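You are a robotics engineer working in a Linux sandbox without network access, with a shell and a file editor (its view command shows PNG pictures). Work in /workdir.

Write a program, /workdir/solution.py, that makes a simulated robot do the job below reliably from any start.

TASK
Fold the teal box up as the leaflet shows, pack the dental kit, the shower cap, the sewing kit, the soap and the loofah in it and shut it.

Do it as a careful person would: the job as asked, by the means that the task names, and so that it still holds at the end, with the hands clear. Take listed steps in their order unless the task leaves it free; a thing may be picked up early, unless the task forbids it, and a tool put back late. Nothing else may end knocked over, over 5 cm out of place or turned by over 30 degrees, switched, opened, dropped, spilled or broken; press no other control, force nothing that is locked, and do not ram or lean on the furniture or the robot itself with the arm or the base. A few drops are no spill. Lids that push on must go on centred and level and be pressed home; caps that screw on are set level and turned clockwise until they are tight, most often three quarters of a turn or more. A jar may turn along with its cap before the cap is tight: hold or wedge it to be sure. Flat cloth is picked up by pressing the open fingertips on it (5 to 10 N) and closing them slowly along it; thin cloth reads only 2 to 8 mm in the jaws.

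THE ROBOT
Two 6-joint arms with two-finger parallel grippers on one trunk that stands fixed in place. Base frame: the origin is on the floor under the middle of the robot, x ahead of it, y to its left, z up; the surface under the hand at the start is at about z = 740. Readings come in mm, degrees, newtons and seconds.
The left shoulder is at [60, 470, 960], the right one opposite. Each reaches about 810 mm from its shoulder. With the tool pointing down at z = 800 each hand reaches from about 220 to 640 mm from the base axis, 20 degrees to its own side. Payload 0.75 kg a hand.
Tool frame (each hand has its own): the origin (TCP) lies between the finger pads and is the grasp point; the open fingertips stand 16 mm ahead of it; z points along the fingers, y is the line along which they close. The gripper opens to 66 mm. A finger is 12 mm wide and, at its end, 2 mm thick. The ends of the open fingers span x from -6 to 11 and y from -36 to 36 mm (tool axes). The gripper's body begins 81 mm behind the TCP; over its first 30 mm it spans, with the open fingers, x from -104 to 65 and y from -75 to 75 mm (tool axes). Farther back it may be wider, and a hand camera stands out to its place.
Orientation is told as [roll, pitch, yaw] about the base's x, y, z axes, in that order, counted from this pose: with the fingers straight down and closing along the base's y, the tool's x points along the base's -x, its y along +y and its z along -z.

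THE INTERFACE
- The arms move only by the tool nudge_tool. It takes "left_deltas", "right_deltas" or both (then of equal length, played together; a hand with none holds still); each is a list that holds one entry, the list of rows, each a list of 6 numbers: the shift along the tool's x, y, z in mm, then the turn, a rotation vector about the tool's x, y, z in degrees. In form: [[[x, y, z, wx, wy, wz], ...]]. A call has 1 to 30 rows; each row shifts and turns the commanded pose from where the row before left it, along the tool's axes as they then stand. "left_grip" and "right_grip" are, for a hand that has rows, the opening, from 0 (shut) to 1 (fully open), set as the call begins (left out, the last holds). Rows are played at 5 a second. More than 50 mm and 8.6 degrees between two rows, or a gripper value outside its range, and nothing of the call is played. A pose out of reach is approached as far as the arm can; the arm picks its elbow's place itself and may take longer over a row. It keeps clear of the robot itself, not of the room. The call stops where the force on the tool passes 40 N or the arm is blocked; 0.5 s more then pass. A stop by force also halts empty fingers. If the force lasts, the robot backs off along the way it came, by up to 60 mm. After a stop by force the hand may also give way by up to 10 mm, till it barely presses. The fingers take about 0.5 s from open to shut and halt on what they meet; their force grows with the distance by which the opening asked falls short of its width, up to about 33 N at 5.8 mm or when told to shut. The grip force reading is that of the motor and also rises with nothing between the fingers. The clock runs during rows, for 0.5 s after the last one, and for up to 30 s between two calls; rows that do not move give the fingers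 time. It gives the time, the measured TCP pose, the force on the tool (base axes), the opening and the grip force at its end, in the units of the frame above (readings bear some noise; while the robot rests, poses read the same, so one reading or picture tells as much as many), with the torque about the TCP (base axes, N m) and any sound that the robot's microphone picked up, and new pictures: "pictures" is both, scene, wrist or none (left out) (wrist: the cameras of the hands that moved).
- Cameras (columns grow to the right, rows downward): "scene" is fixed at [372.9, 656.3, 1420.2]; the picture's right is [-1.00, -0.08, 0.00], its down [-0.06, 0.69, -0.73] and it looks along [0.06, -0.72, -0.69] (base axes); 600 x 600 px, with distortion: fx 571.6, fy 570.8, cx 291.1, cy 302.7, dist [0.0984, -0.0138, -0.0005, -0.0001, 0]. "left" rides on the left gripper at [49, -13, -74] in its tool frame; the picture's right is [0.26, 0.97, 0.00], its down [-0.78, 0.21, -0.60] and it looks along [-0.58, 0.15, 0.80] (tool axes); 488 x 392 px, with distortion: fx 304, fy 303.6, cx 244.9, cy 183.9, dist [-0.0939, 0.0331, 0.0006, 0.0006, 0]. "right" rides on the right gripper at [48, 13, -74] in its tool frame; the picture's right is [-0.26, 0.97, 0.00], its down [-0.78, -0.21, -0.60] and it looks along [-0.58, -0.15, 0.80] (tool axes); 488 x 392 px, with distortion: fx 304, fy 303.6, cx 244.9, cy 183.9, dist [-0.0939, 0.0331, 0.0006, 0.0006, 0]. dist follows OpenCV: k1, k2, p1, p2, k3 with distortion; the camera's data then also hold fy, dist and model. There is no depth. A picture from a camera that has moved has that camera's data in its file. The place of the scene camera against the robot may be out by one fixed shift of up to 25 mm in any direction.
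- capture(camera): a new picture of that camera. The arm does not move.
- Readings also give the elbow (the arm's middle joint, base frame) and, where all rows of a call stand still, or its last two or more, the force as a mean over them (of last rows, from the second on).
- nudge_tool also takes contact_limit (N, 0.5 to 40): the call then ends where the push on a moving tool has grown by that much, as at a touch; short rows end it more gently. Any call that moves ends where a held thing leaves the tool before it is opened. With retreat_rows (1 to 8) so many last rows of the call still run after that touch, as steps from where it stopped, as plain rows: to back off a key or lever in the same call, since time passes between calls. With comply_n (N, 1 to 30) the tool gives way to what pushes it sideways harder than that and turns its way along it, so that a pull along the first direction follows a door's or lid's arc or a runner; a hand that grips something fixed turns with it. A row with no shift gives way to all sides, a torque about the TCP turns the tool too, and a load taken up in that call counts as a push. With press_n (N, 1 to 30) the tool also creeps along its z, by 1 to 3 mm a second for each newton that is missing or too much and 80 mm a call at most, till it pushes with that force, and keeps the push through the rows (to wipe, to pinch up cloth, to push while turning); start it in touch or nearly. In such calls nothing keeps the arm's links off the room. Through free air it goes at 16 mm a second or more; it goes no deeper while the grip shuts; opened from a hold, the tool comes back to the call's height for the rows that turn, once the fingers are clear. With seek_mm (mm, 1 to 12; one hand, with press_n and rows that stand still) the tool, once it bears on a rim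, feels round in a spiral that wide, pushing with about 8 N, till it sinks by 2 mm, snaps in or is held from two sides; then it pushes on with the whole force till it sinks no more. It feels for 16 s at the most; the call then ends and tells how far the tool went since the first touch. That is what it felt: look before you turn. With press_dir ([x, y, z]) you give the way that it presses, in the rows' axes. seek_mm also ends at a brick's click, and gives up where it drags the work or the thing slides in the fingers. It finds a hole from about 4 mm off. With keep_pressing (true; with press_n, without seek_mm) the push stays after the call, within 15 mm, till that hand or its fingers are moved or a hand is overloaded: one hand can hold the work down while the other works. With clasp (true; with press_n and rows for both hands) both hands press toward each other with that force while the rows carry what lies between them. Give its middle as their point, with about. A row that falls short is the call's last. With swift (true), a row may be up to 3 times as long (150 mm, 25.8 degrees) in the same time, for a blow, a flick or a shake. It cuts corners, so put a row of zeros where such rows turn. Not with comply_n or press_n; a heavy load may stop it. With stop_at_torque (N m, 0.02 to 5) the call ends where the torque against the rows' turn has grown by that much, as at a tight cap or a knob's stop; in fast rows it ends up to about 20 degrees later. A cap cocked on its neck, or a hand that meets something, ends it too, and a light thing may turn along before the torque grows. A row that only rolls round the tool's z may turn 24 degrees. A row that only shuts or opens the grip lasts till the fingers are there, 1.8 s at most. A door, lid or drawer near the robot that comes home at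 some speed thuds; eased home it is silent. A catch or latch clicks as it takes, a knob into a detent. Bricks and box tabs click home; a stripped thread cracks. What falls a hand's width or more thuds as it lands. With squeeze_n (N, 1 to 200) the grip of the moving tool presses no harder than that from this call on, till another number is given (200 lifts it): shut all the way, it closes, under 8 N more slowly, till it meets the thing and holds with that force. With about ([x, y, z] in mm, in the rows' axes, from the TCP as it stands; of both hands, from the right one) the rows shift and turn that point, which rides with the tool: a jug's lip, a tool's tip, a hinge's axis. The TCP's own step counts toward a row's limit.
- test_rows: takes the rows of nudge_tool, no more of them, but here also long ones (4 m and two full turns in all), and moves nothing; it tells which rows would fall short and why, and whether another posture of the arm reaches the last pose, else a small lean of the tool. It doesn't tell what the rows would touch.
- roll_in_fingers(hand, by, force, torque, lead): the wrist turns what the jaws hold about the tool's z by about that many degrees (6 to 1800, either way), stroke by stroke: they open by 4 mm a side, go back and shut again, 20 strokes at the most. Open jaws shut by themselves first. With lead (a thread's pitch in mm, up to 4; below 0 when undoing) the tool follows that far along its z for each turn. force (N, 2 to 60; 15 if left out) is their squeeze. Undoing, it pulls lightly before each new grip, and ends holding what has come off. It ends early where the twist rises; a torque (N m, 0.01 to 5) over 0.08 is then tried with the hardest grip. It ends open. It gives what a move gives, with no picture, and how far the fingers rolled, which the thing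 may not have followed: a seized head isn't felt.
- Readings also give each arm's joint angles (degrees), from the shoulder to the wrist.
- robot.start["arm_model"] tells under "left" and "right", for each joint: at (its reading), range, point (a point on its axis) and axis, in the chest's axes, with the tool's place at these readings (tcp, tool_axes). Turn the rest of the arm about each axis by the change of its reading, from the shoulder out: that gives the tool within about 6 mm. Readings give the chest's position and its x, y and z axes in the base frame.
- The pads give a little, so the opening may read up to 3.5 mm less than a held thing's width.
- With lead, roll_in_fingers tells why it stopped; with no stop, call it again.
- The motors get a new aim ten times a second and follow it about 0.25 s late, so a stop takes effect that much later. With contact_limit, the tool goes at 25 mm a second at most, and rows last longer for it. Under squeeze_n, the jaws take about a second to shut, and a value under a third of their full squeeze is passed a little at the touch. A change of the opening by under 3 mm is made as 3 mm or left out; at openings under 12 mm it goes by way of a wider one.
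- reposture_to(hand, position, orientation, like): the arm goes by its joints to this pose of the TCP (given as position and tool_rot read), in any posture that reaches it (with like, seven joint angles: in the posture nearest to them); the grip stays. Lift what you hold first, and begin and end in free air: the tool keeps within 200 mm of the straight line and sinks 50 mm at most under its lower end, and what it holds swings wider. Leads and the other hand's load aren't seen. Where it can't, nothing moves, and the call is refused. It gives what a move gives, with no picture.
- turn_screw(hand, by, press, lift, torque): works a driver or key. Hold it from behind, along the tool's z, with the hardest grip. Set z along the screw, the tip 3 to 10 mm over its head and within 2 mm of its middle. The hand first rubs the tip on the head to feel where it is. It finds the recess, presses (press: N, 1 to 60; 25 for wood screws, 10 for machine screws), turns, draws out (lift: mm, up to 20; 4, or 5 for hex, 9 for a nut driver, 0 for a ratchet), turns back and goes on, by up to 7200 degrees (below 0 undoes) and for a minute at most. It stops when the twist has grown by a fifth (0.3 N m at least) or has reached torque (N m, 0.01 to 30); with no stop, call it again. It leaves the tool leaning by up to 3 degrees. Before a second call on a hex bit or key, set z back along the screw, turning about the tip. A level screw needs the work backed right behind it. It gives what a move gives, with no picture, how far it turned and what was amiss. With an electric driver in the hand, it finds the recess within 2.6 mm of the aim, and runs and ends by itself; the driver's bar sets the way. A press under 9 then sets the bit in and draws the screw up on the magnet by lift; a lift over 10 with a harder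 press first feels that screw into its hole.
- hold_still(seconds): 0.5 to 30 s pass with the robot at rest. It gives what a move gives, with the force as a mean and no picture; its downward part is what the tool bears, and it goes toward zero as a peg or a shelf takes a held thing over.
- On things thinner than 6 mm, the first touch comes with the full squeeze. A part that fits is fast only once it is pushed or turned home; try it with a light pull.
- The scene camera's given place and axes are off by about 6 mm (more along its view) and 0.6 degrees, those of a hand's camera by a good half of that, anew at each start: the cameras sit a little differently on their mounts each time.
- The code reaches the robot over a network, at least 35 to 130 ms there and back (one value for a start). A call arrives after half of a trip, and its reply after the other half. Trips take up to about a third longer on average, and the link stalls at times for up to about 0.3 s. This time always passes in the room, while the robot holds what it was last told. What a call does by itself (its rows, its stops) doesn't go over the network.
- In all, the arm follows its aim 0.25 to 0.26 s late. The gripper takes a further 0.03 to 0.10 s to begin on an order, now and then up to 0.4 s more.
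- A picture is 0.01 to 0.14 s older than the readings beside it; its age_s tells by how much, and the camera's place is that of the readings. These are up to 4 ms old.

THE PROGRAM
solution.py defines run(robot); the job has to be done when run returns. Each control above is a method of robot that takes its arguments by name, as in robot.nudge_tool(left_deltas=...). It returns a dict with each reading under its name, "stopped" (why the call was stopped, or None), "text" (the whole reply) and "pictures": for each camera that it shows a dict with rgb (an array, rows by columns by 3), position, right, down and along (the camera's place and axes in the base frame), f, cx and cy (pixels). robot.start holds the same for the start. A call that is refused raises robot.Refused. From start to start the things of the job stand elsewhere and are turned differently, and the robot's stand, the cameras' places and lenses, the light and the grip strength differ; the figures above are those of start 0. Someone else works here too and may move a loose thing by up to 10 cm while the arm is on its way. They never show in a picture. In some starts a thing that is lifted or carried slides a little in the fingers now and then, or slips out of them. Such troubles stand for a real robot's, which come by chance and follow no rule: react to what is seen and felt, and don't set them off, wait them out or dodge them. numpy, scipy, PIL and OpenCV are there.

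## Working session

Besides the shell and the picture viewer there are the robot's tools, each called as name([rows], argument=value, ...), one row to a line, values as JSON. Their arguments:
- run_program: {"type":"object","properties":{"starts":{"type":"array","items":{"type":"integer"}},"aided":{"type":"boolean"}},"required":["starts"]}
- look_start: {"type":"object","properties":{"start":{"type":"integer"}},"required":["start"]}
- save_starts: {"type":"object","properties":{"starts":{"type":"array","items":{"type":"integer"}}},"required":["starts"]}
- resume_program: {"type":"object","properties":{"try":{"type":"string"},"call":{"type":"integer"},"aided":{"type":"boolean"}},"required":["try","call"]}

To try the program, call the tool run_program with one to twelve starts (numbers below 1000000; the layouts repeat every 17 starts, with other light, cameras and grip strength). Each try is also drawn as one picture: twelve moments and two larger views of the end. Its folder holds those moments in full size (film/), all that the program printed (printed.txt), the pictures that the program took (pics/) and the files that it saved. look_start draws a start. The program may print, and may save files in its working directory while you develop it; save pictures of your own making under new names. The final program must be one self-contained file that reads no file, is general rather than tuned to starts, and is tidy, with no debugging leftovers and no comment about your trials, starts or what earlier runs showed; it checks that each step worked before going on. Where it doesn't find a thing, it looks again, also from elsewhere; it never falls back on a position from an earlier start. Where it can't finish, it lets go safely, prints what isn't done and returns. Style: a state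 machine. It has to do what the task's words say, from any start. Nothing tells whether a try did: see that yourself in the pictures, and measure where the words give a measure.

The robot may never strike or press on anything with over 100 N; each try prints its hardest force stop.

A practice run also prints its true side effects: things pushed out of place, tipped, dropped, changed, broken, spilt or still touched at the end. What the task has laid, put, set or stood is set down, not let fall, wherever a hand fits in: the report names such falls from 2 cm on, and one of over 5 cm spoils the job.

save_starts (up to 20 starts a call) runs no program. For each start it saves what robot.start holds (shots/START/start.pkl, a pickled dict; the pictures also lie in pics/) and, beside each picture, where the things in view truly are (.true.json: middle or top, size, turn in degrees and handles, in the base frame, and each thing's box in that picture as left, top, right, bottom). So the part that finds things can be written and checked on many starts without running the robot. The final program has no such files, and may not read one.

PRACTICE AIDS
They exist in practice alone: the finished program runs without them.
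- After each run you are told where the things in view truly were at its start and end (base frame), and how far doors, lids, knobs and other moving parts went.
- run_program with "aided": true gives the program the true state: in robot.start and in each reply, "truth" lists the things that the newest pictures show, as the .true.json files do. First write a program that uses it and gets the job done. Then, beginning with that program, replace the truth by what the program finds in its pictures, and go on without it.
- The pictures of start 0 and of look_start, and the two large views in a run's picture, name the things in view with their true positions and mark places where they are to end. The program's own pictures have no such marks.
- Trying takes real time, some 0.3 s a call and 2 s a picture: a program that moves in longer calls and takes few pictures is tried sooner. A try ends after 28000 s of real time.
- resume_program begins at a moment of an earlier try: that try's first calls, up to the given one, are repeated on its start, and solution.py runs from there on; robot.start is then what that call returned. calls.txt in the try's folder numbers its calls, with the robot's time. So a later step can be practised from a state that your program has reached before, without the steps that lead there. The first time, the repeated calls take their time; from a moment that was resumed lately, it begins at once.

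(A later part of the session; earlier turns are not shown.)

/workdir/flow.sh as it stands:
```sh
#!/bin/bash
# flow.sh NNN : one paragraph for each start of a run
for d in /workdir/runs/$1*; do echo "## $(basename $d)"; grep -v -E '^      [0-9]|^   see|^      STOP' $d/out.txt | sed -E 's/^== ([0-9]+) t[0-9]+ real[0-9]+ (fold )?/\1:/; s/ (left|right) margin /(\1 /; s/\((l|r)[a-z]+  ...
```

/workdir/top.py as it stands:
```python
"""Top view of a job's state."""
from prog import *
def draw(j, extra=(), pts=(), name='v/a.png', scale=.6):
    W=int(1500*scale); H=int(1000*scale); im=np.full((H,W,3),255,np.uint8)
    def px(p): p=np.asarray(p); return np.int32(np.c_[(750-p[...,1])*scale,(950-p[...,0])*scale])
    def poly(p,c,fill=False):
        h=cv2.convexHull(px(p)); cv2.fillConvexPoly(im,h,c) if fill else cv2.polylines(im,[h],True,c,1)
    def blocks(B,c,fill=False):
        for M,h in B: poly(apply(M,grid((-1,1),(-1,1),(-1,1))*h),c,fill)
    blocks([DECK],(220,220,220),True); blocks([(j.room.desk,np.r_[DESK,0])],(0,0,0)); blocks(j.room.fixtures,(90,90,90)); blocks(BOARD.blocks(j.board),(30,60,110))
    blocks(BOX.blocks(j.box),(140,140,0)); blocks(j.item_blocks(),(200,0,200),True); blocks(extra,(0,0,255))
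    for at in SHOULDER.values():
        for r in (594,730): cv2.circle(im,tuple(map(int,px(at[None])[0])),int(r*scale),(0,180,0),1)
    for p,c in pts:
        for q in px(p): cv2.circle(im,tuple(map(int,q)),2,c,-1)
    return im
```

run_program(starts=[1,3,0,2,6,9,10,13], aided=true)

```text
start 1: the program ran to its end; ended at 998 s after 590 calls; force stops 0; side effects: none; picture: runs/079_start1/film.png
truly, at the start (base frame, mm): teal box middle [349.0, 67.0, 741.0], turned -27.0 degrees; dental kit middle [275.0, -440.0, 758.0], turned 158.0 degrees; teal box inside top [350.0, 69.0, 743.0], turned -27.0 degrees; shower cap middle [350.0, -382.0, 758.0], turned 158.0 degrees; sewing kit middle [261.0, -346.0, 756.0], turned 158.0 degrees; soap middle [383.0, -300.0, 757.0], turned 158.0 degrees; loofah middle [293.0, -265.0, 759.0], turned 158.0 degrees; teal box front wall middle [299.0, -33.0, 741.0], turned to -0.0 degrees (shut 90.0, open 0.0); teal box wall top middle [286.0, -59.0, 741.0], turned to -0.0 degrees (shut 90.0, open 0.0); teal box inner wall middle [273.0, -84.0, 741.0], turned to -0.0 degrees (shut 90.0, open 0.0); teal box left front ear middle [185.0, 23.0, 741.0], turned to -0.0 degrees (shut 90.0, open 0.0); teal box right front ear middle [412.0, -90.0, 741.0], turned to -0.0 degrees (shut 90.0, open 0.0); teal box left side middle [235.0, 124.0, 741.0], turned to 0.0 degrees (shut 90.0, open 0.0); sundries board middle [309.0, -355.0, 744.0], turned 158.0 degrees; teal box right side middle [463.0, 10.0, 741.0], turned to 0.0 degrees (shut 90.0, open 0.0); teal box back wall middle [399.0, 167.0, 741.0], turned to -0.0 degrees (shut 90.0, open 0.0)
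truly, at the end (base frame, mm): teal box middle [333.0, 41.0, 741.0], turned -155.0 degrees; sundries board middle [309.0, -355.0, 744.0], turned 158.0 degrees; teal box wall top middle [297.0, 117.0, 793.0], turned to 90.5 degrees (shut 90.0, open 0.0); teal box front wall middle [296.0, 120.0, 767.0], turned to 89.4 degrees (shut 90.0, open 0.0); teal box lid flap middle [301.0, 110.0, 769.0], turned to 86.5 degrees (shut 90.0, open 0.0); teal box left side middle [425.0, 85.0, 767.0], turned to 89.4 degrees (shut 90.0, open 0.0)
truly, parts that move: teal box front wall turns from 90 (shut) to 0 (open) degrees: -0 at the start, -0 to 90.5 on the way, 89.4 at the end; teal box wall top turns from 90 (shut) to 0 (open) degrees: -0 at the start, -0 to 114.6 on the way, 90.5 at the end; teal box inner wall turns from 90 (shut) to 0 (open) degrees: -0 at the start, -0 to 109.1 on the way, 89.1 at the end; teal box left front ear turns from 90 (shut) to 0 (open) degrees: -0 at the start, -41.5 to 160.4 on the way, 89.6 at the end; teal box right front ear turns from 90 (shut) to 0 (open) degrees: -0 at the start, -76.9 to 160.4 on the way, 89.6 at the end; teal box left side turns from 90 (shut) to 0 (open) degrees: 0 at the start, 0 to 152.7 on the way, 89.4 at the end; teal box right side turns from 90 (shut) to 0 (open) degrees: 0 at the start, 0 to 160.6 on the way, 89.8 at the end; teal box back wall turns from 90 (shut) to 0 (open) degrees: -0 at the start, -1.9 to 91.3 on the way, 87.6 at the end

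start 3: the program ran to its end; ended at 967 s after 573 calls; force stops 1, the hardest at 40 N; side effects: none; picture: runs/079_start3/film.png
truly, at the start (base frame, mm): teal box middle [317.0, 129.0, 741.0], turned 52.0 degrees; dental kit middle [612.0, -200.0, 758.0], turned -136.0 degrees; teal box inside top [316.0, 130.0, 743.0], turned 52.0 degrees; shower cap middle [589.0, -108.0, 758.0], turned -136.0 degrees; sewing kit middle [520.0, -175.0, 756.0], turned -136.0 degrees; soap middle [527.0, -45.0, 757.0], turned -136.0 degrees; loofah middle [459.0, -112.0, 759.0], turned -136.0 degrees; teal box front wall middle [406.0, 60.0, 741.0], turned to -0.0 degrees (shut 90.0, open 0.0); teal box wall top middle [429.0, 42.0, 741.0], turned to -0.0 degrees (shut 90.0, open 0.0); teal box left side middle [239.0, 28.0, 741.0], turned to 0.0 degrees (shut 90.0, open 0.0); teal box inner wall middle [451.0, 25.0, 741.0], turned to -0.0 degrees (shut 90.0, open 0.0); teal box left front ear middle [328.0, -41.0, 741.0], turned to -0.0 degrees (shut 90.0, open 0.0); teal box right side middle [395.0, 229.0, 741.0], turned to 0.0 degrees (shut 90.0, open 0.0); teal box back wall middle [228.0, 198.0, 741.0], turned to -0.0 degrees (shut 90.0, open 0.0); teal box right front ear middle [484.0, 160.0, 741.0], turned to -0.0 degrees (shut 90.0, open 0.0); teal box right back ear middle [307.0, 298.0, 741.0], turned to 0.0 degrees (shut 90.0, open 0.0)
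truly, at the end (base frame, mm): teal box middle [322.0, 22.0, 741.0], turned 7.0 degrees; dental kit middle [312.0, 73.0, 753.0], turned -173.0 degrees; teal box inside top [322.0, 23.0, 743.0], turned 7.0 degrees; shower cap middle [290.0, -20.0, 753.0], turned 97.0 degrees; sewing kit middle [520.0, -175.0, 756.0], turned -136.0 degrees; soap middle [372.0, -4.0, 752.0], turned 7.0 degrees; loofah middle [285.0, 27.0, 754.0], turned 7.0 degrees; teal box right lid wing middle [393.0, 221.0, 833.0], turned to 97.6 degrees (shut 90.0, open 0.0); teal box lid flap middle [290.0, 284.0, 880.0], turned to 60.5 degrees (shut 90.0, open 0.0); teal box wall top middle [332.0, -61.0, 792.0], turned to 91.7 degrees (shut 90.0, open 0.0); teal box lid middle [298.0, 218.0, 814.0], turned to -1.0 degrees (shut 90.0, open 0.0); teal box front wall middle [333.0, -64.0, 767.0], turned to 89.4 degrees (shut 90.0, open 0.0); teal box inner wall middle [332.0, -57.0, 767.0], turned to 87.5 degrees (shut 90.0, open 0.0); teal box left side middle [221.0, 9.0, 767.0], turned to 89.5 degrees (shut 90.0, open 0.0); teal box right back ear middle [385.0, 113.0, 767.0], turned to 89.7 degrees (shut 90.0, open 0.0); teal box left lid wing middle [206.0, 198.0, 833.0], turned to 97.9 degrees (shut 90.0, open 0.0)
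truly, parts that move: teal box front wall turns from 90 (shut) to 0 (open) degrees: -0 at the start, -0 to 90.5 on the way, 89.4 at the end; teal box wall top turns from 90 (shut) to 0 (open) degrees: -0 at the start, -0 to 113.9 on the way, 91.7 at the end; teal box left side turns from 90 (shut) to 0 (open) degrees: 0 at the start, 0 to 160.6 on the way, 89.5 at the end; teal box inner wall turns from 90 (shut) to 0 (open) degrees: -0 at the start, -0 to 99.3 on the way, 87.5 at the end; teal box left front ear turns from 90 (shut) to 0 (open) degrees: -0 at the start, -77.2 to 154.7 on the way, 89.6 at the end; teal box right side turns from 90 (shut) to 0 (open) degrees: 0 at the start, 0 to 160.2 on the way, 89.5 at the end; teal box back wall turns from 90 (shut) to 0 (open) degrees: -0 at the start, -0.5 to 91.4 on the way, 34 at the end; teal box right front ear turns from 90 (shut) to 0 (open) degrees: -0 at the start, -74.3 to 159.6 on the way, 89.6 at the end

start 0: the program ran to its end; ended at 1196 s after 714 calls; force stops 1, the hardest at 40 N; side effects: none; picture: runs/079_start0/film.png
truly, at the start (base frame, mm): teal box middle [330.0, 3.0, 741.0], turned -4.0 degrees; dental kit middle [268.0, -315.0, 758.0], turned 85.0 degrees; teal box inside top [330.0, 5.0, 743.0], turned -4.0 degrees; shower cap middle [346.0, -369.0, 758.0], turned 85.0 degrees; sewing kit middle [353.0, -274.0, 756.0], turned 85.0 degrees; soap middle [433.0, -376.0, 757.0], turned 85.0 degrees; loofah middle [441.0, -281.0, 759.0], turned 85.0 degrees; sundries board middle [359.0, -322.0, 744.0], turned 85.0 degrees; teal box left side middle [203.0, 12.0, 741.0], turned to 0.0 degrees (shut 90.0, open 0.0); teal box front wall middle [322.0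, -109.0, 741.0], turned to -0.0 degrees (shut 90.0, open 0.0); teal box left front ear middle [195.0, -100.0, 741.0], turned to -0.0 degrees (shut 90.0, open 0.0); teal box wall top middle [320.0, -138.0, 741.0], turned to -0.0 degrees (shut 90.0, open 0.0); teal box back wall middle [338.0, 115.0, 741.0], turned to -0.0 degrees (shut 90.0, open 0.0); teal box inner wall middle [318.0, -166.0, 741.0], turned to -0.0 degrees (shut 90.0, open 0.0); teal box left back ear middle [212.0, 123.0, 741.0], turned to 0.0 degrees (shut 90.0, open 0.0); teal box right side middle [457.0, -6.0, 741.0], turned to 0.0 degrees (shut 90.0, open 0.0)
truly, at the end (base frame, mm): teal box middle [318.0, -71.0, 741.0], turned -170.0 degrees; dental kit middle [330.0, -128.0, 753.0], turned 10.0 degrees; teal box inside top [319.0, -73.0, 743.0], turned -170.0 degrees; shower cap middle [283.0, -93.0, 753.0], turned 10.0 degrees; sewing kit middle [360.0, -64.0, 751.0], turned 10.0 degrees; soap middle [278.0, -25.0, 752.0], turned 10.0 degrees; loofah middle [356.0, -20.0, 754.0], turned -171.0 degrees; teal box wall top middle [304.0, 11.0, 792.0], turned to 90.9 degrees (shut 90.0, open 0.0); teal box front wall middle [303.0, 15.0, 767.0], turned to 89.4 degrees (shut 90.0, open 0.0); teal box inner wall middle [304.0, 8.0, 767.0], turned to 88.3 degrees (shut 90.0, open 0.0); teal box right lid wing middle [245.0, -202.0, 864.0], turned to 95.3 degrees (shut 90.0, open 0.0); teal box right side middle [219.0, -88.0, 767.0], turned to 90.2 degrees (shut 90.0, open 0.0); teal box lid flap middle [341.0, -200.0, 952.0], turned to 58.3 degrees (shut 90.0, open 0.0); teal box right back ear middle [261.0, -166.0, 767.0], turned to 89.3 degrees (shut 90.0, open 0.0); teal box left side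 middle [419.0, -53.0, 767.0], turned to 89.6 degrees (shut 90.0, open 0.0); teal box lid middle [342.0, -204.0, 858.0], turned to 37.3 degrees (shut 90.0, open 0.0)
truly, parts that move: teal box left side turns from 90 (shut) to 0 (open) degrees: 0 at the start, 0 to 160.7 on the way, 89.6 at the end; teal box front wall turns from 90 (shut) to 0 (open) degrees: -0 at the start, -0 to 90.6 on the way, 89.4 at the end; teal box left front ear turns from 90 (shut) to 0 (open) degrees: -0 at the start, -77.2 to 162.3 on the way, 89.6 at the end; teal box wall top turns from 90 (shut) to 0 (open) degrees: -0 at the start, -0 to 114 on the way, 90.9 at the end; teal box back wall turns from 90 (shut) to 0 (open) degrees: -0 at the start, -1 to 90.4 on the way, 43.5 at the end; teal box inner wall turns from 90 (shut) to 0 (open) degrees: -0 at the start, -0 to 109.9 on the way, 88.3 at the end; teal box left back ear turns from 90 (shut) to 0 (open) degrees: 0 at the start, -77.1 to 160.2 on the way, 89.2 at the end; teal box right side turns from 90 (shut) to 0 (open) degrees: 0 at the start, 0 to 160.6 on the way, 90.2 at the end

start 2: the program ran to its end; ended at 62 s after 31 calls; force stops 0; side effects: none; picture: runs/079_start2/film.png
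truly, at the start (base frame, mm): teal box middle [274.0, 194.0, 741.0], turned 43.0 degrees; dental kit middle [569.0, 12.0, 758.0], turned -25.0 degrees; teal box inside top [273.0, 196.0, 743.0], turned 43.0 degrees; shower cap middle [490.0, -42.0, 758.0], turned -25.0 degrees; sewing kit middle [577.0, -82.0, 756.0], turned -25.0 degrees; soap middle [453.0, -122.0, 757.0], turned -25.0 degrees; loofah middle [540.0, -162.0, 759.0], turned -25.0 degrees; teal box front wall middle [350.0, 112.0, 741.0], turned to -0.0 degrees (shut 90.0, open 0.0); teal box wall top middle [370.0, 91.0, 741.0], turned to -0.0 degrees (shut 90.0, open 0.0); teal box left front ear middle [257.0, 26.0, 741.0], turned to -0.0 degrees (shut 90.0, open 0.0); teal box inner wall middle [389.0, 70.0, 741.0], turned to -0.0 degrees (shut 90.0, open 0.0); teal box right front ear middle [444.0, 198.0, 741.0], turned to -0.0 degrees (shut 90.0, open 0.0); teal box left side middle [181.0, 108.0, 741.0], turned to 0.0 degrees (shut 90.0, open 0.0); sundries board middle [530.0, -71.0, 744.0], turned -25.0 degrees; teal box right side middle [368.0, 281.0, 741.0], turned to 0.0 degrees (shut 90.0, open 0.0); teal box back wall middle [198.0, 277.0, 741.0], turned to -0.0 degrees (shut 90.0, open 0.0)
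truly, at the end (base frame, mm): teal box middle [274.0, 194.0, 741.0], turned 43.0 degrees; dental kit middle [569.0, 12.0, 758.0], turned -25.0 degrees; teal box inside top [273.0, 196.0, 743.0], turned 43.0 degrees; shower cap middle [490.0, -42.0, 758.0], turned -25.0 degrees; sewing kit middle [577.0, -82.0, 756.0], turned -25.0 degrees; soap middle [453.0, -122.0, 757.0], turned -25.0 degrees; loofah middle [540.0, -162.0, 759.0], turned -25.0 degrees; sundries board middle [530.0, -71.0, 744.0], turned -25.0 degrees; teal box wall top middle [370.0, 91.0, 741.0], turned to -0.0 degrees (shut 90.0, open 0.0); teal box front wall middle [350.0, 112.0, 741.0], turned to -0.0 degrees (shut 90.0, open 0.0); teal box inner wall middle [389.0, 70.0, 741.0], turned to -0.0 degrees (shut 90.0, open 0.0); teal box right front ear middle [444.0, 198.0, 741.0], turned to -0.0 degrees (shut 90.0, open 0.0); teal box right side middle [368.0, 281.0, 741.0], turned to 0.0 degrees (shut 90.0, open 0.0); teal box left front ear middle [257.0, 26.0, 741.0], turned to -0.0 degrees (shut 90.0, open 0.0); teal box left side middle [181.0, 108.0, 741.0], turned to 0.0 degrees (shut 90.0, open 0.0); teal box back wall middle [198.0, 277.0, 741.0], turned to -0.0 degrees (shut 90.0, open 0.0)
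truly, parts that move: teal box front wall turns from 90 (shut) to 0 (open) degrees: -0 at the start, -0 to -0 on the way, -0 at the end; teal box wall top turns from 90 (shut) to 0 (open) degrees: -0 at the start, -0 to -0 on the way, -0 at the end; teal box left front ear turns from 90 (shut) to 0 (open) degrees: -0 at the start, -0 to -0 on the way, -0 at the end; teal box inner wall turns from 90 (shut) to 0 (open) degrees: -0 at the start, -0 to -0 on the way, -0 at the end; teal box right front ear turns from 90 (shut) to 0 (open) degrees: -0 at the start, -0 to -0 on the way, -0 at the end; teal box left side turns from 90 (shut) to 0 (open) degrees: 0 at the start, 0 to 0 on the way, 0 at the end; teal box right side turns from 90 (shut) to 0 (open) degrees: 0 at the start, 0 to 0 on the way, 0 at the end; teal box back wall turns from 90 (shut) to 0 (open) degrees: -0 at the start, -0 to -0 on the way, -0 at the end

start 6: the program ran to its end; ended at 1286 s after 808 calls; force stops 2, the hardest at 40 N; side effects: none; picture: runs/079_start6/film.png
truly, at the start (base frame, mm): teal box middle [290.0, 231.0, 741.0], turned 44.0 degrees; dental kit middle [444.0, -115.0, 758.0], turned 142.0 degrees; teal box inside top [288.0, 232.0, 743.0], turned 44.0 degrees; shower cap middle [532.0, -80.0, 758.0], turned 142.0 degrees; sewing kit middle [457.0, -21.0, 756.0], turned 142.0 degrees; soap middle [587.0, -11.0, 757.0], turned 142.0 degrees; loofah middle [511.0, 49.0, 759.0], turned 142.0 degrees; teal box right side middle [381.0, 319.0, 741.0], turned to 0.0 degrees (shut 90.0, open 0.0); teal box right front ear middle [459.0, 238.0, 741.0], turned to -0.0 degrees (shut 90.0, open 0.0); welcome box leaflet middle [571.0, 509.0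, 873.0], turned -47.0 degrees; teal box right back ear middle [303.0, 399.0, 741.0], turned to 0.0 degrees (shut 90.0, open 0.0); teal box front wall middle [368.0, 150.0, 741.0], turned to -0.0 degrees (shut 90.0, open 0.0); teal box wall top middle [388.0, 129.0, 741.0], turned to -0.0 degrees (shut 90.0, open 0.0); teal box inner wall middle [408.0, 109.0, 741.0], turned to -0.0 degrees (shut 90.0, open 0.0); sundries board middle [501.0, -42.0, 744.0], turned 142.0 degrees; teal box left front ear middle [277.0, 62.0, 741.0], turned to -0.0 degrees (shut 90.0, open 0.0)
truly, at the end (base frame, mm): teal box middle [337.0, 112.0, 741.0], turned -29.0 degrees; welcome box leaflet middle [571.0, 509.0, 873.0], turned -47.0 degrees; teal box back wall middle [379.0, 189.0, 767.0], turned to 87.6 degrees (shut 90.0, open 0.0); teal box left lid wing middle [255.0, 162.0, 772.0], turned to 96.5 degrees (shut 90.0, open 0.0); teal box left side middle [248.0, 162.0, 767.0], turned to 89.6 degrees (shut 90.0, open 0.0); teal box lid middle [340.0, 119.0, 792.0], turned to 92.7 degrees (shut 90.0, open 0.0)
truly, parts that move: teal box right side turns from 90 (shut) to 0 (open) degrees: 0 at the start, 0 to 160.7 on the way, 89.6 at the end; teal box right front ear turns from 90 (shut) to 0 (open) degrees: -0 at the start, -76.7 to 160.5 on the way, 89.6 at the end; teal box right back ear turns from 90 (shut) to 0 (open) degrees: 0 at the start, -76.6 to 161.2 on the way, 89.4 at the end; teal box front wall turns from 90 (shut) to 0 (open) degrees: -0 at the start, -0 to 90.5 on the way, 89.5 at the end; teal box wall top turns from 90 (shut) to 0 (open) degrees: -0 at the start, -0 to 113.6 on the way, 93.2 at the end; teal box inner wall turns from 90 (shut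) to 0 (open) degrees: -0 at the start, -0 to 99.6 on the way, 86 at the end; teal box left front ear turns from 90 (shut) to 0 (open) degrees: -0 at the start, -77.3 to 156.9 on the way, 89.6 at the end; teal box back wall turns from 90 (shut) to 0 (open) degrees: -0 at the start, -0.7 to 91.4 on the way, 87.6 at the end

start 9: the program ran to its end; ended at 188 s after 106 calls; force stops 3, the hardest at 43 N; side effects: none; picture: runs/079_start9/film.png
truly, at the start (base frame, mm): teal box middle [312.0, 274.0, 741.0], turned 55.0 degrees; dental kit middle [627.0, 40.0, 758.0], turned -68.0 degrees; teal box inside top [311.0, 275.0, 743.0], turned 55.0 degrees; shower cap middle [533.0, 54.0, 758.0], turned -68.0 degrees; sewing kit middle [569.0, -35.0, 756.0], turned -68.0 degrees; soap middle [451.0, 21.0, 757.0], turned -68.0 degrees; loofah middle [487.0, -68.0, 759.0], turned -68.0 degrees; teal box front wall middle [404.0, 209.0, 741.0], turned to -0.0 degrees (shut 90.0, open 0.0); teal box wall top middle [427.0, 192.0, 741.0], turned to -0.0 degrees (shut 90.0, open 0.0); teal box inner wall middle [451.0, 176.0, 741.0], turned to -0.0 degrees (shut 90.0, open 0.0); teal box left front ear middle [330.0, 106.0, 741.0], turned to -0.0 degrees (shut 90.0, open 0.0); teal box left side middle [239.0, 171.0, 741.0], turned to 0.0 degrees (shut 90.0, open 0.0); teal box right front ear middle [478.0, 312.0, 741.0], turned to -0.0 degrees (shut 90.0, open 0.0); teal box right side middle [386.0, 378.0, 741.0], turned to 0.0 degrees (shut 90.0, open 0.0); teal box back wall middle [221.0, 339.0, 741.0], turned to -0.0 degrees (shut 90.0, open 0.0); teal box right back ear middle [295.0, 443.0, 741.0], turned to 0.0 degrees (shut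 90.0, open 0.0)
truly, at the end (base frame, mm): teal box middle [310.0, 269.0, 742.0], turned 55.0 degrees; dental kit middle [626.0, 40.0, 758.0], turned -67.0 degrees; teal box inside top [309.0, 270.0, 743.0], turned 55.0 degrees; shower cap middle [532.0, 52.0, 758.0], turned -67.0 degrees; sewing kit middle [569.0, -36.0, 756.0], turned -67.0 degrees; soap middle [451.0, 19.0, 757.0], turned -67.0 degrees; loofah middle [488.0, -70.0, 759.0], turned -67.0 degrees; teal box left front ear middle [329.0, 100.0, 742.0], turned to 0.0 degrees (shut 90.0, open 0.0); teal box right side middle [369.0, 352.0, 767.0], turned to 89.8 degrees (shut 90.0, open 0.0); teal box back wall middle [218.0, 334.0, 742.0], turned to -0.0 degrees (shut 90.0, open 0.0); teal box right back ear middle [289.0, 426.0, 767.0], turned to -29.9 degrees (shut 90.0, open 0.0); teal box left side middle [237.0, 165.0, 742.0], turned to 0.0 degrees (shut 90.0, open 0.0); teal box left back ear middle [145.0, 230.0, 742.0], turned to 0.0 degrees (shut 90.0, open 0.0); teal box front wall middle [402.0, 204.0, 742.0], turned to -0.0 degrees (shut 90.0, open 0.0); teal box right front ear middle [466.0, 301.0, 767.0], turned to -29.8 degrees (shut 90.0, open 0.0); teal box lid middle [131.0, 395.0, 741.0], turned to 0.0 degrees (shut 90.0, open 0.0)
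truly, parts that move: teal box front wall turns from 90 (shut) to 0 (open) degrees: -0 at the start, -0 to -0 on the way, -0 at the end; teal box wall top turns from 90 (shut) to 0 (open) degrees: -0 at the start, -0 to 0.1 on the way, 0.1 at the end; teal box inner wall turns from 90 (shut) to 0 (open) degrees: -0 at the start, -0 to -0 on the way, -0 at the end; teal box left front ear turns from 90 (shut) to 0 (open) degrees: -0 at the start, -0 to -0 on the way, 0 at the end; teal box left side turns from 90 (shut) to 0 (open) degrees: 0 at the start, 0 to 0 on the way, 0 at the end; teal box right front ear turns from 90 (shut) to 0 (open) degrees: -0 at the start, -58.8 to -0 on the way, -29.8 at the end; teal box right side turns from 90 (shut) to 0 (open) degrees: 0 at the start, 0 to 157.8 on the way, 89.8 at the end; teal box back wall turns from 90 (shut) to 0 (open) degrees: -0 at the start, -0 to -0 on the way, -0 at the end

start 10: the program ran to its end; ended at 1196 s after 722 calls; force stops 2, the hardest at 48 N; side effects: sewing kit on the floor; sewing kit was dropped, not set down; sewing kit was let fall 90 cm into its place; picture: runs/079_start10/film.png
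truly, at the start (base frame, mm): teal box middle [301.0, 294.0, 741.0], turned 48.0 degrees; dental kit middle [532.0, 27.0, 758.0], turned 31.0 degrees; teal box inside top [300.0, 295.0, 743.0], turned 48.0 degrees; shower cap middle [532.0, -68.0, 758.0], turned 31.0 degrees; sewing kit middle [615.0, -19.0, 756.0], turned 31.0 degrees; soap middle [577.0, -144.0, 757.0], turned 31.0 degrees; loofah middle [659.0, -95.0, 759.0], turned 31.0 degrees; teal box front wall middle [385.0, 219.0, 741.0], turned to -0.0 degrees (shut 90.0, open 0.0); teal box wall top middle [407.0, 200.0, 741.0], turned to -0.0 degrees (shut 90.0, open 0.0); teal box inner wall middle [428.0, 181.0, 741.0], turned to -0.0 degrees (shut 90.0, open 0.0); teal box right front ear middle [470.0, 314.0, 741.0], turned to -0.0 degrees (shut 90.0, open 0.0); teal box right side middle [386.0, 389.0, 741.0], turned to 0.0 degrees (shut 90.0, open 0.0); teal box left front ear middle [301.0, 124.0, 741.0], turned to -0.0 degrees (shut 90.0, open 0.0); teal box left side middle [217.0, 199.0, 741.0], turned to 0.0 degrees (shut 90.0, open 0.0); teal box back wall middle [217.0, 368.0, 741.0], turned to -0.0 degrees (shut 90.0, open 0.0); teal box right back ear middle [302.0, 463.0, 741.0], turned to 0.0 degrees (shut 90.0, open 0.0)
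truly, at the end (base frame, mm): teal box middle [331.0, 114.0, 741.0], turned 172.0 degrees; dental kit middle [321.0, 64.0, 753.0], turned -8.0 degrees; teal box inside top [331.0, 113.0, 743.0], turned 172.0 degrees; shower cap middle [377.0, 149.0, 753.0], turned -98.0 degrees; soap middle [293.0, 161.0, 752.0], turned -97.0 degrees; loofah middle [659.0, -95.0, 759.0], turned 31.0 degrees; teal box left side middle [432.0, 100.0, 767.0], turned to 89.3 degrees (shut 90.0, open 0.0); teal box left front ear middle [415.0, 186.0, 767.0], turned to 89.6 degrees (shut 90.0, open 0.0); sundries board middle [578.0, -52.0, 744.0], turned 31.0 degrees; teal box left back ear middle [392.0, 21.0, 767.0], turned to 88.7 degrees (shut 90.0, open 0.0); teal box left lid wing middle [397.0, -90.0, 829.0], turned to 97.6 degrees (shut 90.0, open 0.0); teal box lid flap middle [292.0, -153.0, 874.0], turned to 56.8 degrees (shut 90.0, open 0.0); teal box wall top middle [343.0, 197.0, 793.0], turned to 90.2 degrees (shut 90.0, open 0.0); teal box inner wall middle [343.0, 193.0, 767.0], turned to 89.0 degrees (shut 90.0, open 0.0); teal box front wall middle [344.0, 200.0, 767.0], turned to 89.4 degrees (shut 90.0, open 0.0); teal box lid middle [302.0, -83.0, 811.0], turned to -1.2 degrees (shut 90.0, open 0.0)
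truly, parts that move: teal box front wall turns from 90 (shut) to 0 (open) degrees: -0 at the start, -0 to 90.6 on the way, 89.4 at the end; teal box wall top turns from 90 (shut) to 0 (open) degrees: -0 at the start, -0 to 119.7 on the way, 90.2 at the end; teal box inner wall turns from 90 (shut) to 0 (open) degrees: -0 at the start, -0 to 104.1 on the way, 89 at the end; teal box right front ear turns from 90 (shut) to 0 (open) degrees: -0 at the start, -26.6 to 160.8 on the way, 89.6 at the end; teal box right side turns from 90 (shut) to 0 (open) degrees: 0 at the start, 0 to 148.8 on the way, 89.6 at the end; teal box left front ear turns from 90 (shut) to 0 (open) degrees: -0 at the start, -45.5 to 162.9 on the way, 89.6 at the end; teal box left side turns from 90 (shut) to 0 (open) degrees: 0 at the start, 0 to 153.9 on the way, 89.3 at the end; teal box back wall turns from 90 (shut) to 0 (open) degrees: -0 at the start, -3 to 91.4 on the way, 32.2 at the end

start 13: the program ran to its end; ended at 1087 s after 690 calls; force stops 0; side effects: none; picture: runs/079_start13/film.png
truly, at the start (base frame, mm): teal box middle [307.0, 138.0, 741.0], turned 56.0 degrees; dental kit middle [643.0, 70.0, 758.0], turned -32.0 degrees; teal box inside top [306.0, 139.0, 743.0], turned 56.0 degrees; shower cap middle [559.0, 25.0, 758.0], turned -32.0 degrees; sewing kit middle [640.0, -25.0, 756.0], turned -32.0 degrees; soap middle [512.0, -49.0, 757.0], turned -32.0 degrees; loofah middle [594.0, -100.0, 759.0], turned -32.0 degrees; teal box right side middle [378.0, 243.0, 741.0], turned to 0.0 degrees (shut 90.0, open 0.0); teal box right back ear middle [286.0, 306.0, 741.0], turned to 0.0 degrees (shut 90.0, open 0.0); teal box left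 front ear middle [329.0, -30.0, 741.0], turned to -0.0 degrees (shut 90.0, open 0.0); teal box right front ear middle [472.0, 180.0, 741.0], turned to -0.0 degrees (shut 90.0, open 0.0); teal box back wall middle [214.0, 201.0, 741.0], turned to -0.0 degrees (shut 90.0, open 0.0); teal box front wall middle [400.0, 75.0, 741.0], turned to -0.0 degrees (shut 90.0, open 0.0); teal box wall top middle [424.0, 59.0, 741.0], turned to -0.0 degrees (shut 90.0, open 0.0); teal box left side middle [236.0, 33.0, 741.0], turned to 0.0 degrees (shut 90.0, open 0.0); teal box inner wall middle [448.0, 43.0, 741.0], turned to -0.0 degrees (shut 90.0, open 0.0)
truly, at the end (base frame, mm): welcome box leaflet middle [543.0, 447.0, 873.0], turned -48.0 degrees; teal box back wall middle [352.0, 171.0, 767.0], turned to 87.6 degrees (shut 90.0, open 0.0); teal box left back ear middle [279.0, 169.0, 767.0], turned to 89.5 degrees (shut 90.0, open 0.0)
truly, parts that move: teal box right side turns from 90 (shut) to 0 (open) degrees: 0 at the start, 0 to 161.1 on the way, 90 at the end; teal box right back ear turns from 90 (shut) to 0 (open) degrees: 0 at the start, -78.6 to 162.2 on the way, 89.3 at the end; teal box left front ear turns from 90 (shut) to 0 (open) degrees: -0 at the start, -76.6 to 161.4 on the way, 89.6 at the end; teal box right front ear turns from 90 (shut) to 0 (open) degrees: -0 at the start, -78.7 to 155.2 on the way, 89.6 at the end; teal box back wall turns from 90 (shut) to 0 (open) degrees: -0 at the start, -0.2 to 90.5 on the way, 87.6 at the end; teal box front wall turns from 90 (shut) to 0 (open) degrees: -0 at the start, -0.9 to 90.5 on the way, 89.4 at the end; teal box wall top turns from 90 (shut) to 0 (open) degrees: -0 at the start, -0.4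 to 100.7 on the way, 90.7 at the end; teal box left side turns from 90 (shut) to 0 (open) degrees: 0 at the start, 0 to 160.4 on the way, 90 at the end
```

```bash
cd /workdir; ./flow.sh 079; echo; awk '{n=$1; i=index($0,"|"); print n, substr($0,i), gsub(/LOW/,""), gsub(/TROUBLE/,"")}' dream.txt
```

```text
## 079_start0
0:survey 27:right(r17) 60:mv 74:left(l28) 105:rfe(l28) 129:lfe(l28) 152:rbe(l14) 176:lbe(l27) 201:front(l28) 234:inner(l28) 270:tabs(l28) 286:back(l28) 313:lwing(r16) Trouble: out of reach 325:review 331:lwing(r17) Trouble: out of reach 344:review 349:lwing(r19) 380:flap(r28) 412:mv 424:rwing(r28) 455:set_out 467:pack 488:pack 508:pack 529:pack 549:pack 554:pack 554:set_out 567:pack 574:pack 585:pack 609:pack 629:shut(r19) shut: the box has slipped from under the fingers 650:shut(r18) shut: the box has slipped from under the fingers 671:shut(r18) shut: the box has slipped from under the fingers 693:shut(r18) shut: the box has slipped from under the fingers == end 714 t1196 real1999 ['back', 'dental kit', 'flap', 'front', 'inner', 'left', 'lbe', 'lfe', 'lwing', 'loofah', 'right', 'rbe', 'rfe', 'rwing', 'sewing kit' 
## 079_start1
0:survey 25:right(r15) 55:mv 69:left(l28) 102:left(l28) 126:rfe(l28) 149:lfe(l28) 173:lbe(l28) 197:rbe(l12) 222:front(l12) 256:inner(l14) 290:tabs(l28) 306:back(l28) 333:lwing(r28) 364:mv 376:rwing(r28) 407:flap(r28) 437:set_out 449:pack 468:pack 489:pack 509:pack 529:pack 549:mv 561:shut(r20) 589:finish The box is folded, packed and shut. == end 590 t998 real1686 ['back', 'dental kit', 'flap', 'front', 'inner', 'left', 'lbe', 'lfe', 'lwing', 'loofah', 'right', 'rbe', 'rfe', 'rwing', 'sewing kit', 
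## 079_start10
0:survey 24:right(l22) 56:right(l27) 81:mv 94:left(l22) 127:left(l25) 132:left(l21) 156:rfe(l28) 179:lfe(l28) 202:rbe(l17) 227:lbe(l24) 232:lbe(l24) 256:mv 269:front(l28) 302:inner(l28) 336:tabs(l28) 351:mv 364:back(r28) 391:mv 403:rwing(l28) 433:lwing(r25) 437:mv Trouble: the box has moved 444:review 449:lwing(r28) 454:mv Trouble: the box has moved 462:review 466:lwing(r26) 471:mv Trouble: the box has moved 478:review 483:lwing(r28) 515:flap(l28) 545:set_out 558:pack 577:pack 597:pack 597:set_out 610:pack 630:pack 649:pack 669:pack 675:pack 682:pack Trouble: no free way for the right hand 697:review 701:pack Trouble: the sewing kit is not to be seen GAVE UP == end 722 t1196 real1981 ['back', 'dental kit', 'flap', 'front', 'inner', 'left', 'lbe', 'lfe', 'lwing', 'right', 'rbe', 'rfe', 'rwing', 'shower cap', 'soap',  
## 079_start13
0:survey 23:right(l28) 54:mv 54:make_room 73:mv 85:left(r28) 116:rfe(l28) 140:lbe(l15) 167:mv 179:lfe(r28) 202:rbe(l28) 227:front(r28) 260:inner(r28) 295:tabs(l28) 310:mv 322:back(r28) 349:mv 361:rwing(l28) 393:lwing(r27) 423:flap(l28) 452:set_out 464:pack 485:put_board_back 503:pack 524:pack 543:pack 549:pack 556:pack 578:pack 597:pack 617:shut(l17) shut: the box has slipped from under the fingers 638:shut(l18) shut: the box has slipped from under the fingers 659:shut(l18) 689:finish The box is folded, packed and shut. == end 690 t1087 real1863 ['back', 'dental kit', 'flap', 'front', 'inner', 'left', 'lbe', 'lfe', 'lwing', 'loofah', 'right', 'rbe', 'rfe', 'rwing', 'sewing kit' 
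## 079_start2
0:survey 22:mv 22:make_room Trouble: the board cannot be brought to a better place GAVE UP == end 31 t62 real121 [] 
## 079_start3
0:survey 23:right(l28) 55:mv 67:left(r28) 98:rfe(l26) 122:lfe(l14) 147:mv 160:rbe(l28) 185:lbe(l21) 210:mv 222:front(r28) 255:front(r28) 279:inner(r28) 315:tabs(l28) 330:mv 342:back(r28) 369:mv 381:rwing(l28) 412:lwing(r25) 442:flap(l28) 472:set_out 484:pack 505:pack 526:pack 548:pack 569:pack 569:set_out Trouble: no place for packing GAVE UP == end 573 t967 real1652 ['back', 'dental kit', 'flap', 'front', 'inner', 'left', 'lbe', 'lfe', 'lwing', 'loofah', 'right', 'rbe', 'rfe', 'rwing', 'shower cap', 
## 079_start6
0:survey 25:right(l28) 59:mv 59:make_room 77:mv 89:left(r28) 120:rfe(l27) 145:lfe(l25) 169:lbe(l17) 193:mv 205:rbe(l28) 228:front(r21) 261:inner(r25) 297:tabs(l28) 300:tabs(l28) 315:inner(r28) 353:tabs(l28) 356:tabs(l28) 371:inner(r27) 406:tabs(l28) 410:tabs(l28) 426:mv Trouble: the box has moved 433:review 437:mv 450:back(r28) 478:mv 491:rwing(l28) 523:lwing(r28) 556:flap(l28) 587:set_out 600:put_board_back 643:pack 663:pack 682:pack 701:pack 720:pack 740:pack 759:pack 778:shut(l17) 807:finish The box is folded, packed and shut. == end 808 t1286 real2084 ['back', 'dental kit', 'flap', 'front', 'inner', 'left', 'lbe', 'lfe', 'lwing', 'loofah', 'right', 'rbe', 'rfe', 'rwing', 'sewing kit' 
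## 079_start9
0:survey 26:right(l22) 58:right(l18) 84:mv 84:make_room Trouble: stopped in row 3 (left hand): F 40 N 98:review 102:mv Trouble: no place for the fold left GAVE UP == end 106 t188 real331 ['right'] 

30 | DONE sim 768 calls 415 pics 176 cpu 201 low 13 0 0
27 | DONE sim 839 calls 447 pics 193 cpu 295 low 7 1 0
13 | DONE sim 778 calls 421 pics 176 cpu 250 low 13 0 0
10 | DONE sim 844 calls 442 pics 193 cpu 233 low -2 1 0
26 | DONE sim 832 calls 438 pics 181 cpu 194 low 6 3 0
29 | DONE sim 834 calls 446 pics 186 cpu 195 low 6 2 0
17 | DONE sim 724 calls 394 pics 160 cpu 183 low 15 0 0
18 | DONE sim 752 calls 400 pics 165 cpu 199 low 18 0 0
19 | DONE sim 756 calls 412 pics 171 cpu 176 low 19 0 0
20 | DONE sim 749 calls 408 pics 174 cpu 235 low 19 0 0
21 | DONE sim 701 calls 374 pics 152 cpu 221 low 18 0 0
22 | DONE sim 795 calls 424 pics 181 cpu 299 low 13 0 0
23 | DONE sim 783 calls 416 pics 171 cpu 255 low 15 0 0
24 | DONE sim 705 calls 377 pics 152 cpu 190 low 8 0 0
25 | DONE sim 801 calls 429 pics 181 cpu 239 low 19 0 0
28 | DONE sim 750 calls 393 pics 162 cpu 165 low 4 1 0
31 | DONE sim 818 calls 426 pics 176 cpu 159 low 14 0 0
32 | DONE sim 679 calls 372 pics 152 cpu 142 low 20 0 0
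33 | DONE sim 846 calls 445 pics 191 cpu 166 low 10 0 0
```

```bash
cd /workdir && cat calls.sh; ./calls.sh 079_start0 629 650 'fr|to|in|R|L|rfe|rbe|lfe|lbe' | cut -c1-190; echo; ./calls.sh 079_start13 617 636 'fr|to|in|R|L|rfe|rbe|lfe|lbe' | cut -c1-190; ./calls.sh 079_start13 659 686 'fr|to|in|R|L|rfe|rbe|lfe|lbe' | cut -c1-190
```

```text
#!/bin/bash
# calls.sh run from to [drop-regex]: the moves between two call numbers
awk -v a=$2 -v b=$3 '/^      [0-9]/{n=$1} n>=a && n<=b' /workdir/runs/$1/out.txt | sed -E -e 's/  */ /g' -e "s/ (${4:-zzz})=[-0-9/]+//g" | cut -c1-220
 630 L[-13 -83 88] e[2 0 0] F[5 -5 3] g0 R[46 248 166] e[1 0 -1] F[-5 -4 0] g66 324,9,741/-169/0 fl=58 rw=97 lw=92
 see 633 box [321.1 8. 190.7 0. ] err [-2.9 -1. ] -0.3 tilt 0 moved 1 ba=30/31 fl=56/58 rw=98/97 lw=92/92
 634 L[-15 -83 60] e[0 -1 1] F[4 -5 3] g0 324,9,741/-169/0 fl=58 rw=97
 635 L[-17 -82 56] e[-1 0 -2] F[0 -1 21] g0 324,9,741/-169/0 fl=58 rw=97
 637 R[162 -2 166] e[0 -2 -1] F[-5 5 0] g66 L[-169 62 56] e[0 1 -2] F[-1 0 21] g0 324,9,741/-169/0 fl=58 rw=97
 638 R[163 -1 84] e[1 -1 -3] F[-2 2 4] g66 L[-169 62 56] e[0 1 -2] F[-1 -1 22] g0 324,9,741/-169/0 fl=58 rw=97
 639 R[-140 0 140] e[2 0 1] F[11 -4 1] g66 L[-169 62 56] e[0 2 -2] F[0 -1 21] g0 324,9,742/-169/0 li=53 fl=58 rw=97 lw=92
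 640 R[-122 -6 124] e[0 -2 -2] F[-10 3 0] g66 L[-169 62 56] e[0 1 -3] F[-2 -2 23] g0 324,9,741/-169/0 li=62 fl=67 rw=97 lw=92
 641 R[-121 -6 116] e[1 -4 -1] F[6 -6 2] g58 L[-170 63 56] e[-1 3 -3] F[0 -3 21] g0 324,9,741/-169/0 li=67 fl=84 rw=97 lw=92
 642 R[-108 4 105] e[11 5 -5] F[8 -5 2] g49 L[-183 59 36] e[-13 -1 -22] F[1 1 3] g0 337,-10,741/-170/0 li=71 fl=91 rw=97
shut: the box has slipped from under the fingers
 643 R[41 -20 105] e[0 1 0] F[-2 -4 1] g63 338,-13,741/-169/0 li=71 fl=74 rw=97
 644 R[40 -20 126] e[0 1 1] F[0 0 -5] g63 339,-15,741/-169/0 li=64 fl=64 rw=97
 645 L[-13 -87 46] e[2 -5 -13] F[1 0 -5] g0 339,-15,741/-169/0 li=64 fl=64 rw=97
 646 L[-42 -113 143] e[1 -3 -1] F[0 1 -4] g0 339,-15,741/-169/0 li=64 fl=64 rw=97 lw=92
 647 L[49 -147 215] e[1 -2 -2] F[0 0 -5] g66 R[174 -1 170] e[0 1 1] F[3 8 -2] g66 322,-23,741/-169/0 li=34 fl=58 rw=97
 see 650 box [319.3 -25.7 190.9 0. ] err [-2.7 -2.7] -0.1 tilt 0 moved 34 ba=44/41 li=31/34 fl=60/58 rw=97/97 lw=93/92
== 650 t1103 real1823 fold shut right margin 18

 618 L[-45 249 164] e[0 0 -1] F[5 -5 0] g66 R[15 -84 89] e[0 -2 0] F[-1 0 2] g33 337,45,741/1/0 fl=59 lw=98
 see 621 box [336.8 44.4 1. 0. ] err [-0.2 -0.6] 0.0 tilt 0 moved 1 ba=30/32 fl=60/59 rw=88/96 lw=100/98
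 622 R[16 -84 60] e[1 -1 2] F[-7 -5 4] g0 337,45,741/1/0 fl=59 rw=96 lw=98
 623 R[18 -83 57] e[3 -1 -1] F[-2 -1 22] g0 337,45,741/1/0 fl=59 rw=96 lw=98
 625 L[163 -1 163] e[0 0 -2] F[4 3 0] g66 R[-170 -63 57] e[-1 -3 -1] F[-1 2 22] g0 337,45,741/1/0 fl=59 rw=96 lw=98
 626 L[165 0 84] e[2 1 -1] F[0 -1 3] g66 R[-170 -63 57] e[-1 -3 -1] F[-2 2 21] g0 337,45,741/1/0 fl=59 rw=96 lw=98
 627 L[-143 0 140] e[-1 0 0] F[9 3 0] g66 R[-171 -65 57] e[-2 -5 -1] F[-3 5 21] g0 337,45,742/1/1 li=53 fl=59 rw=96 lw=98
 628 L[-120 3 124] e[1 1 -2] F[-9 -3 1] g66 R[-172 -67 55] e[-3 -7 -3] F[-1 2 20] g0 337,45,741/1/0 li=61 fl=66 rw=96 lw=98
 629 L[-117 0 115] e[4 -1 -2] F[7 4 1] g58 R[-183 -61 35] e[-13 -1 -23] F[2 -1 9] g0 342,52,741/-1/0 li=66 fl=74 rw=96 lw=98
 630 L[-111 -3 106] e[8 -3 -4] F[8 4 2] g49 R[-183 -61 34] e[-13 -1 -24] F[4 -3 8] g0 348,65,741/-3/0 li=70 fl=73 rw=96 lw=98
shut: the box has slipped from under the fingers
 631 L[-41 -24 106] e[0 0 0] F[0 -5 3] g63 348,66,741/-3/0 li=69 fl=67 rw=96 lw=98
 632 L[-40 -25 126] e[1 -1 0] F[1 -1 -4] g63 347,66,741/-3/0 li=61 fl=63 rw=96 lw=98
 633 R[15 -88 43] e[0 -6 -15] F[4 2 -5] g0 347,66,741/-3/0 li=61 fl=63 rw=96 lw=98
 634 R[43 -114 142] e[0 -3 -3] F[2 1 -5] g0 347,66,741/-3/0 li=61 fl=63 rw=96 lw=98
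 635 L[-205 39 270] e[-1 0 -1] F[4 -10 1] g66 R[-107 -56 274] e[0 0 -5] F[-3 -5 -1] g66 346,63,741/-2/0 li=33 fl=60 rw=96 lw=98
 see 638 box [344.2 62.5 -1.7 0. ] err [-1.8 -0.5] 0.3 tilt 0 moved 21 ba=42/32 li=32/33 fl=60/60 rw=96/96 lw=100/98
== 638 t1003 real1706 fold shut left margin 18
 660 L[-45 138 251] e[0 1 -2] F[-4 4 -1] g64 352,82,741/-4/0 ba=44 li=35 fl=60 rw=96 lw=97
 661 R[13 -86 85] e[-2 -4 -3] F[-1 -1 2] g0 352,82,741/-4/0 li=35 fl=60 lw=97
 see 665 box [350.1 81.1 -3.4 0. ] err [-1.9 -0.9] 0.6 tilt 0 moved 1 ba=39/44 li=39/35 fl=66/60 rw=95/96 lw=110/97
 666 R[18 -83 62] e[3 0 3] F[-6 -7 6] g0 352,82,741/-4/0 li=35 fl=60 lw=97
 667 R[21 -83 61] e[6 0 3] F[-3 -5 23] g0 352,82,741/-4/0 li=35 fl=60 lw=97
 669 L[51 -1 251] e[0 -1 -2] F[5 4 -1] g64 R[-169 -66 61] e[0 -6 3] F[-4 3 23] g0 352,82,741/-4/0 li=35 fl=60 lw=97
 670 L[50 1 171] e[-1 1 -2] F[-1 -1 3] g64 R[-169 -66 61] e[0 -6 3] F[-4 3 24] g0 352,82,741/-4/0 li=35 fl=60 lw=97
 671 L[-143 0 140] e[-1 1 0] F[8 4 1] g64 R[-169 -67 61] e[0 -6 3] F[-4 3 24] g0 352,82,742/-4/0 li=61 fl=60 lw=97
 672 L[-119 2 124] e[2 0 -2] F[-8 -5 0] g64 R[-169 -67 61] e[0 -6 3] F[-1 0 23] g0 352,82,741/-4/0 li=64 fl=60 rw=96 lw=97
 673 L[-120 1 115] e[2 1 -2] F[6 5 2] g59 R[-169 -67 61] e[0 -7 3] F[2 -2 23] g0 352,82,741/-4/0 li=66 fl=79 lw=97
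 674 L[-118 2 109] e[2 2 -1] F[2 5 2] g50 R[-170 -68 61] e[-1 -8 3] F[-1 -1 23] g0 352,82,741/-4/0 li=68 fl=106 lw=97
 675 L[-123 0 101] e[0 0 0] F[4 6 1] g49 R[-170 -68 61] e[-1 -8 3] F[0 1 24] g0 352,82,741/-4/0 li=71 fl=102 lw=97
 676 L[-128 0 90] e[-1 1 0] F[4 5 2] g49 R[-170 -68 61] e[-1 -8 3] F[-1 1 24] g0 352,82,741/-4/0 li=75 fl=101 lw=97
 677 L[-133 -1 68] e[-2 1 1] F[7 7 2] g49 R[-170 -68 61] e[-1 -8 3] F[0 -1 24] g0 352,82,741/-4/0 li=83 fl=101 lw=96
 678 L[-142 -6 68] e[-1 -4 1] F[-11 -6 -2] g66 R[-181 -61 32] e[-11 -1 -26] F[0 -1 2] g0 351,80,741/-3/0 li=84 fl=92 lw=96
 679 L[-149 -4 67] e[-1 -4 0] F[-9 -5 -1] g66 R[-181 -61 32] e[-11 -1 -26] F[0 -1 3] g0 350,77,741/-2/0 li=88 fl=90 lw=96
 680 L[-149 1 60] e[-1 0 0] F[-9 -6 -3] g66 R[-181 -61 32] e[-11 -1 -26] F[0 0 2] g0 349,77,741/-2/0 li=92 fl=87 lw=96
 681 L[-149 1 59] e[-1 0 0] F[-9 -5 -3] g66 R[-181 -61 32] e[-11 -1 -26] F[0 0 2] g0 349,77,741/-2/0 li=92 fl=87 lw=96
 682 R[-175 -60 42] e[-5 0 -16] F[0 -1 -6] g0 349,82,741/-2/0 li=93 fl=87 lw=96
 683 R[-199 -88 142] e[-2 0 -2] F[1 -2 -5] g0 349,83,741/-2/0 li=93 fl=87 lw=96
 684 L[-150 1 67] e[-2 1 1] F[0 -1 -5] g66 349,83,741/-2/0 li=93 fl=87 lw=96
 685 L[-151 1 149] e[-2 1 1] F[0 0 -5] g66 349,83,741/-2/0 li=93 fl=87 lw=96
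 686 L[43 105 303] e[1 1 -2] F[7 -9 2] g66 R[19 -136 216] e[-2 2 -2] F[1 1 -4] g66 349,83,741/-2/0 li=93 fl=87 rw=96
 see 689 box [347. 82.5 -1.4 0. ] err [-2. -0.5] 0.6 tilt 0 moved 7 ba=82/88 li=97/93 fl=90/87 rw=93/96 lw=92/96
== 689 t1082 real1859 finish
```

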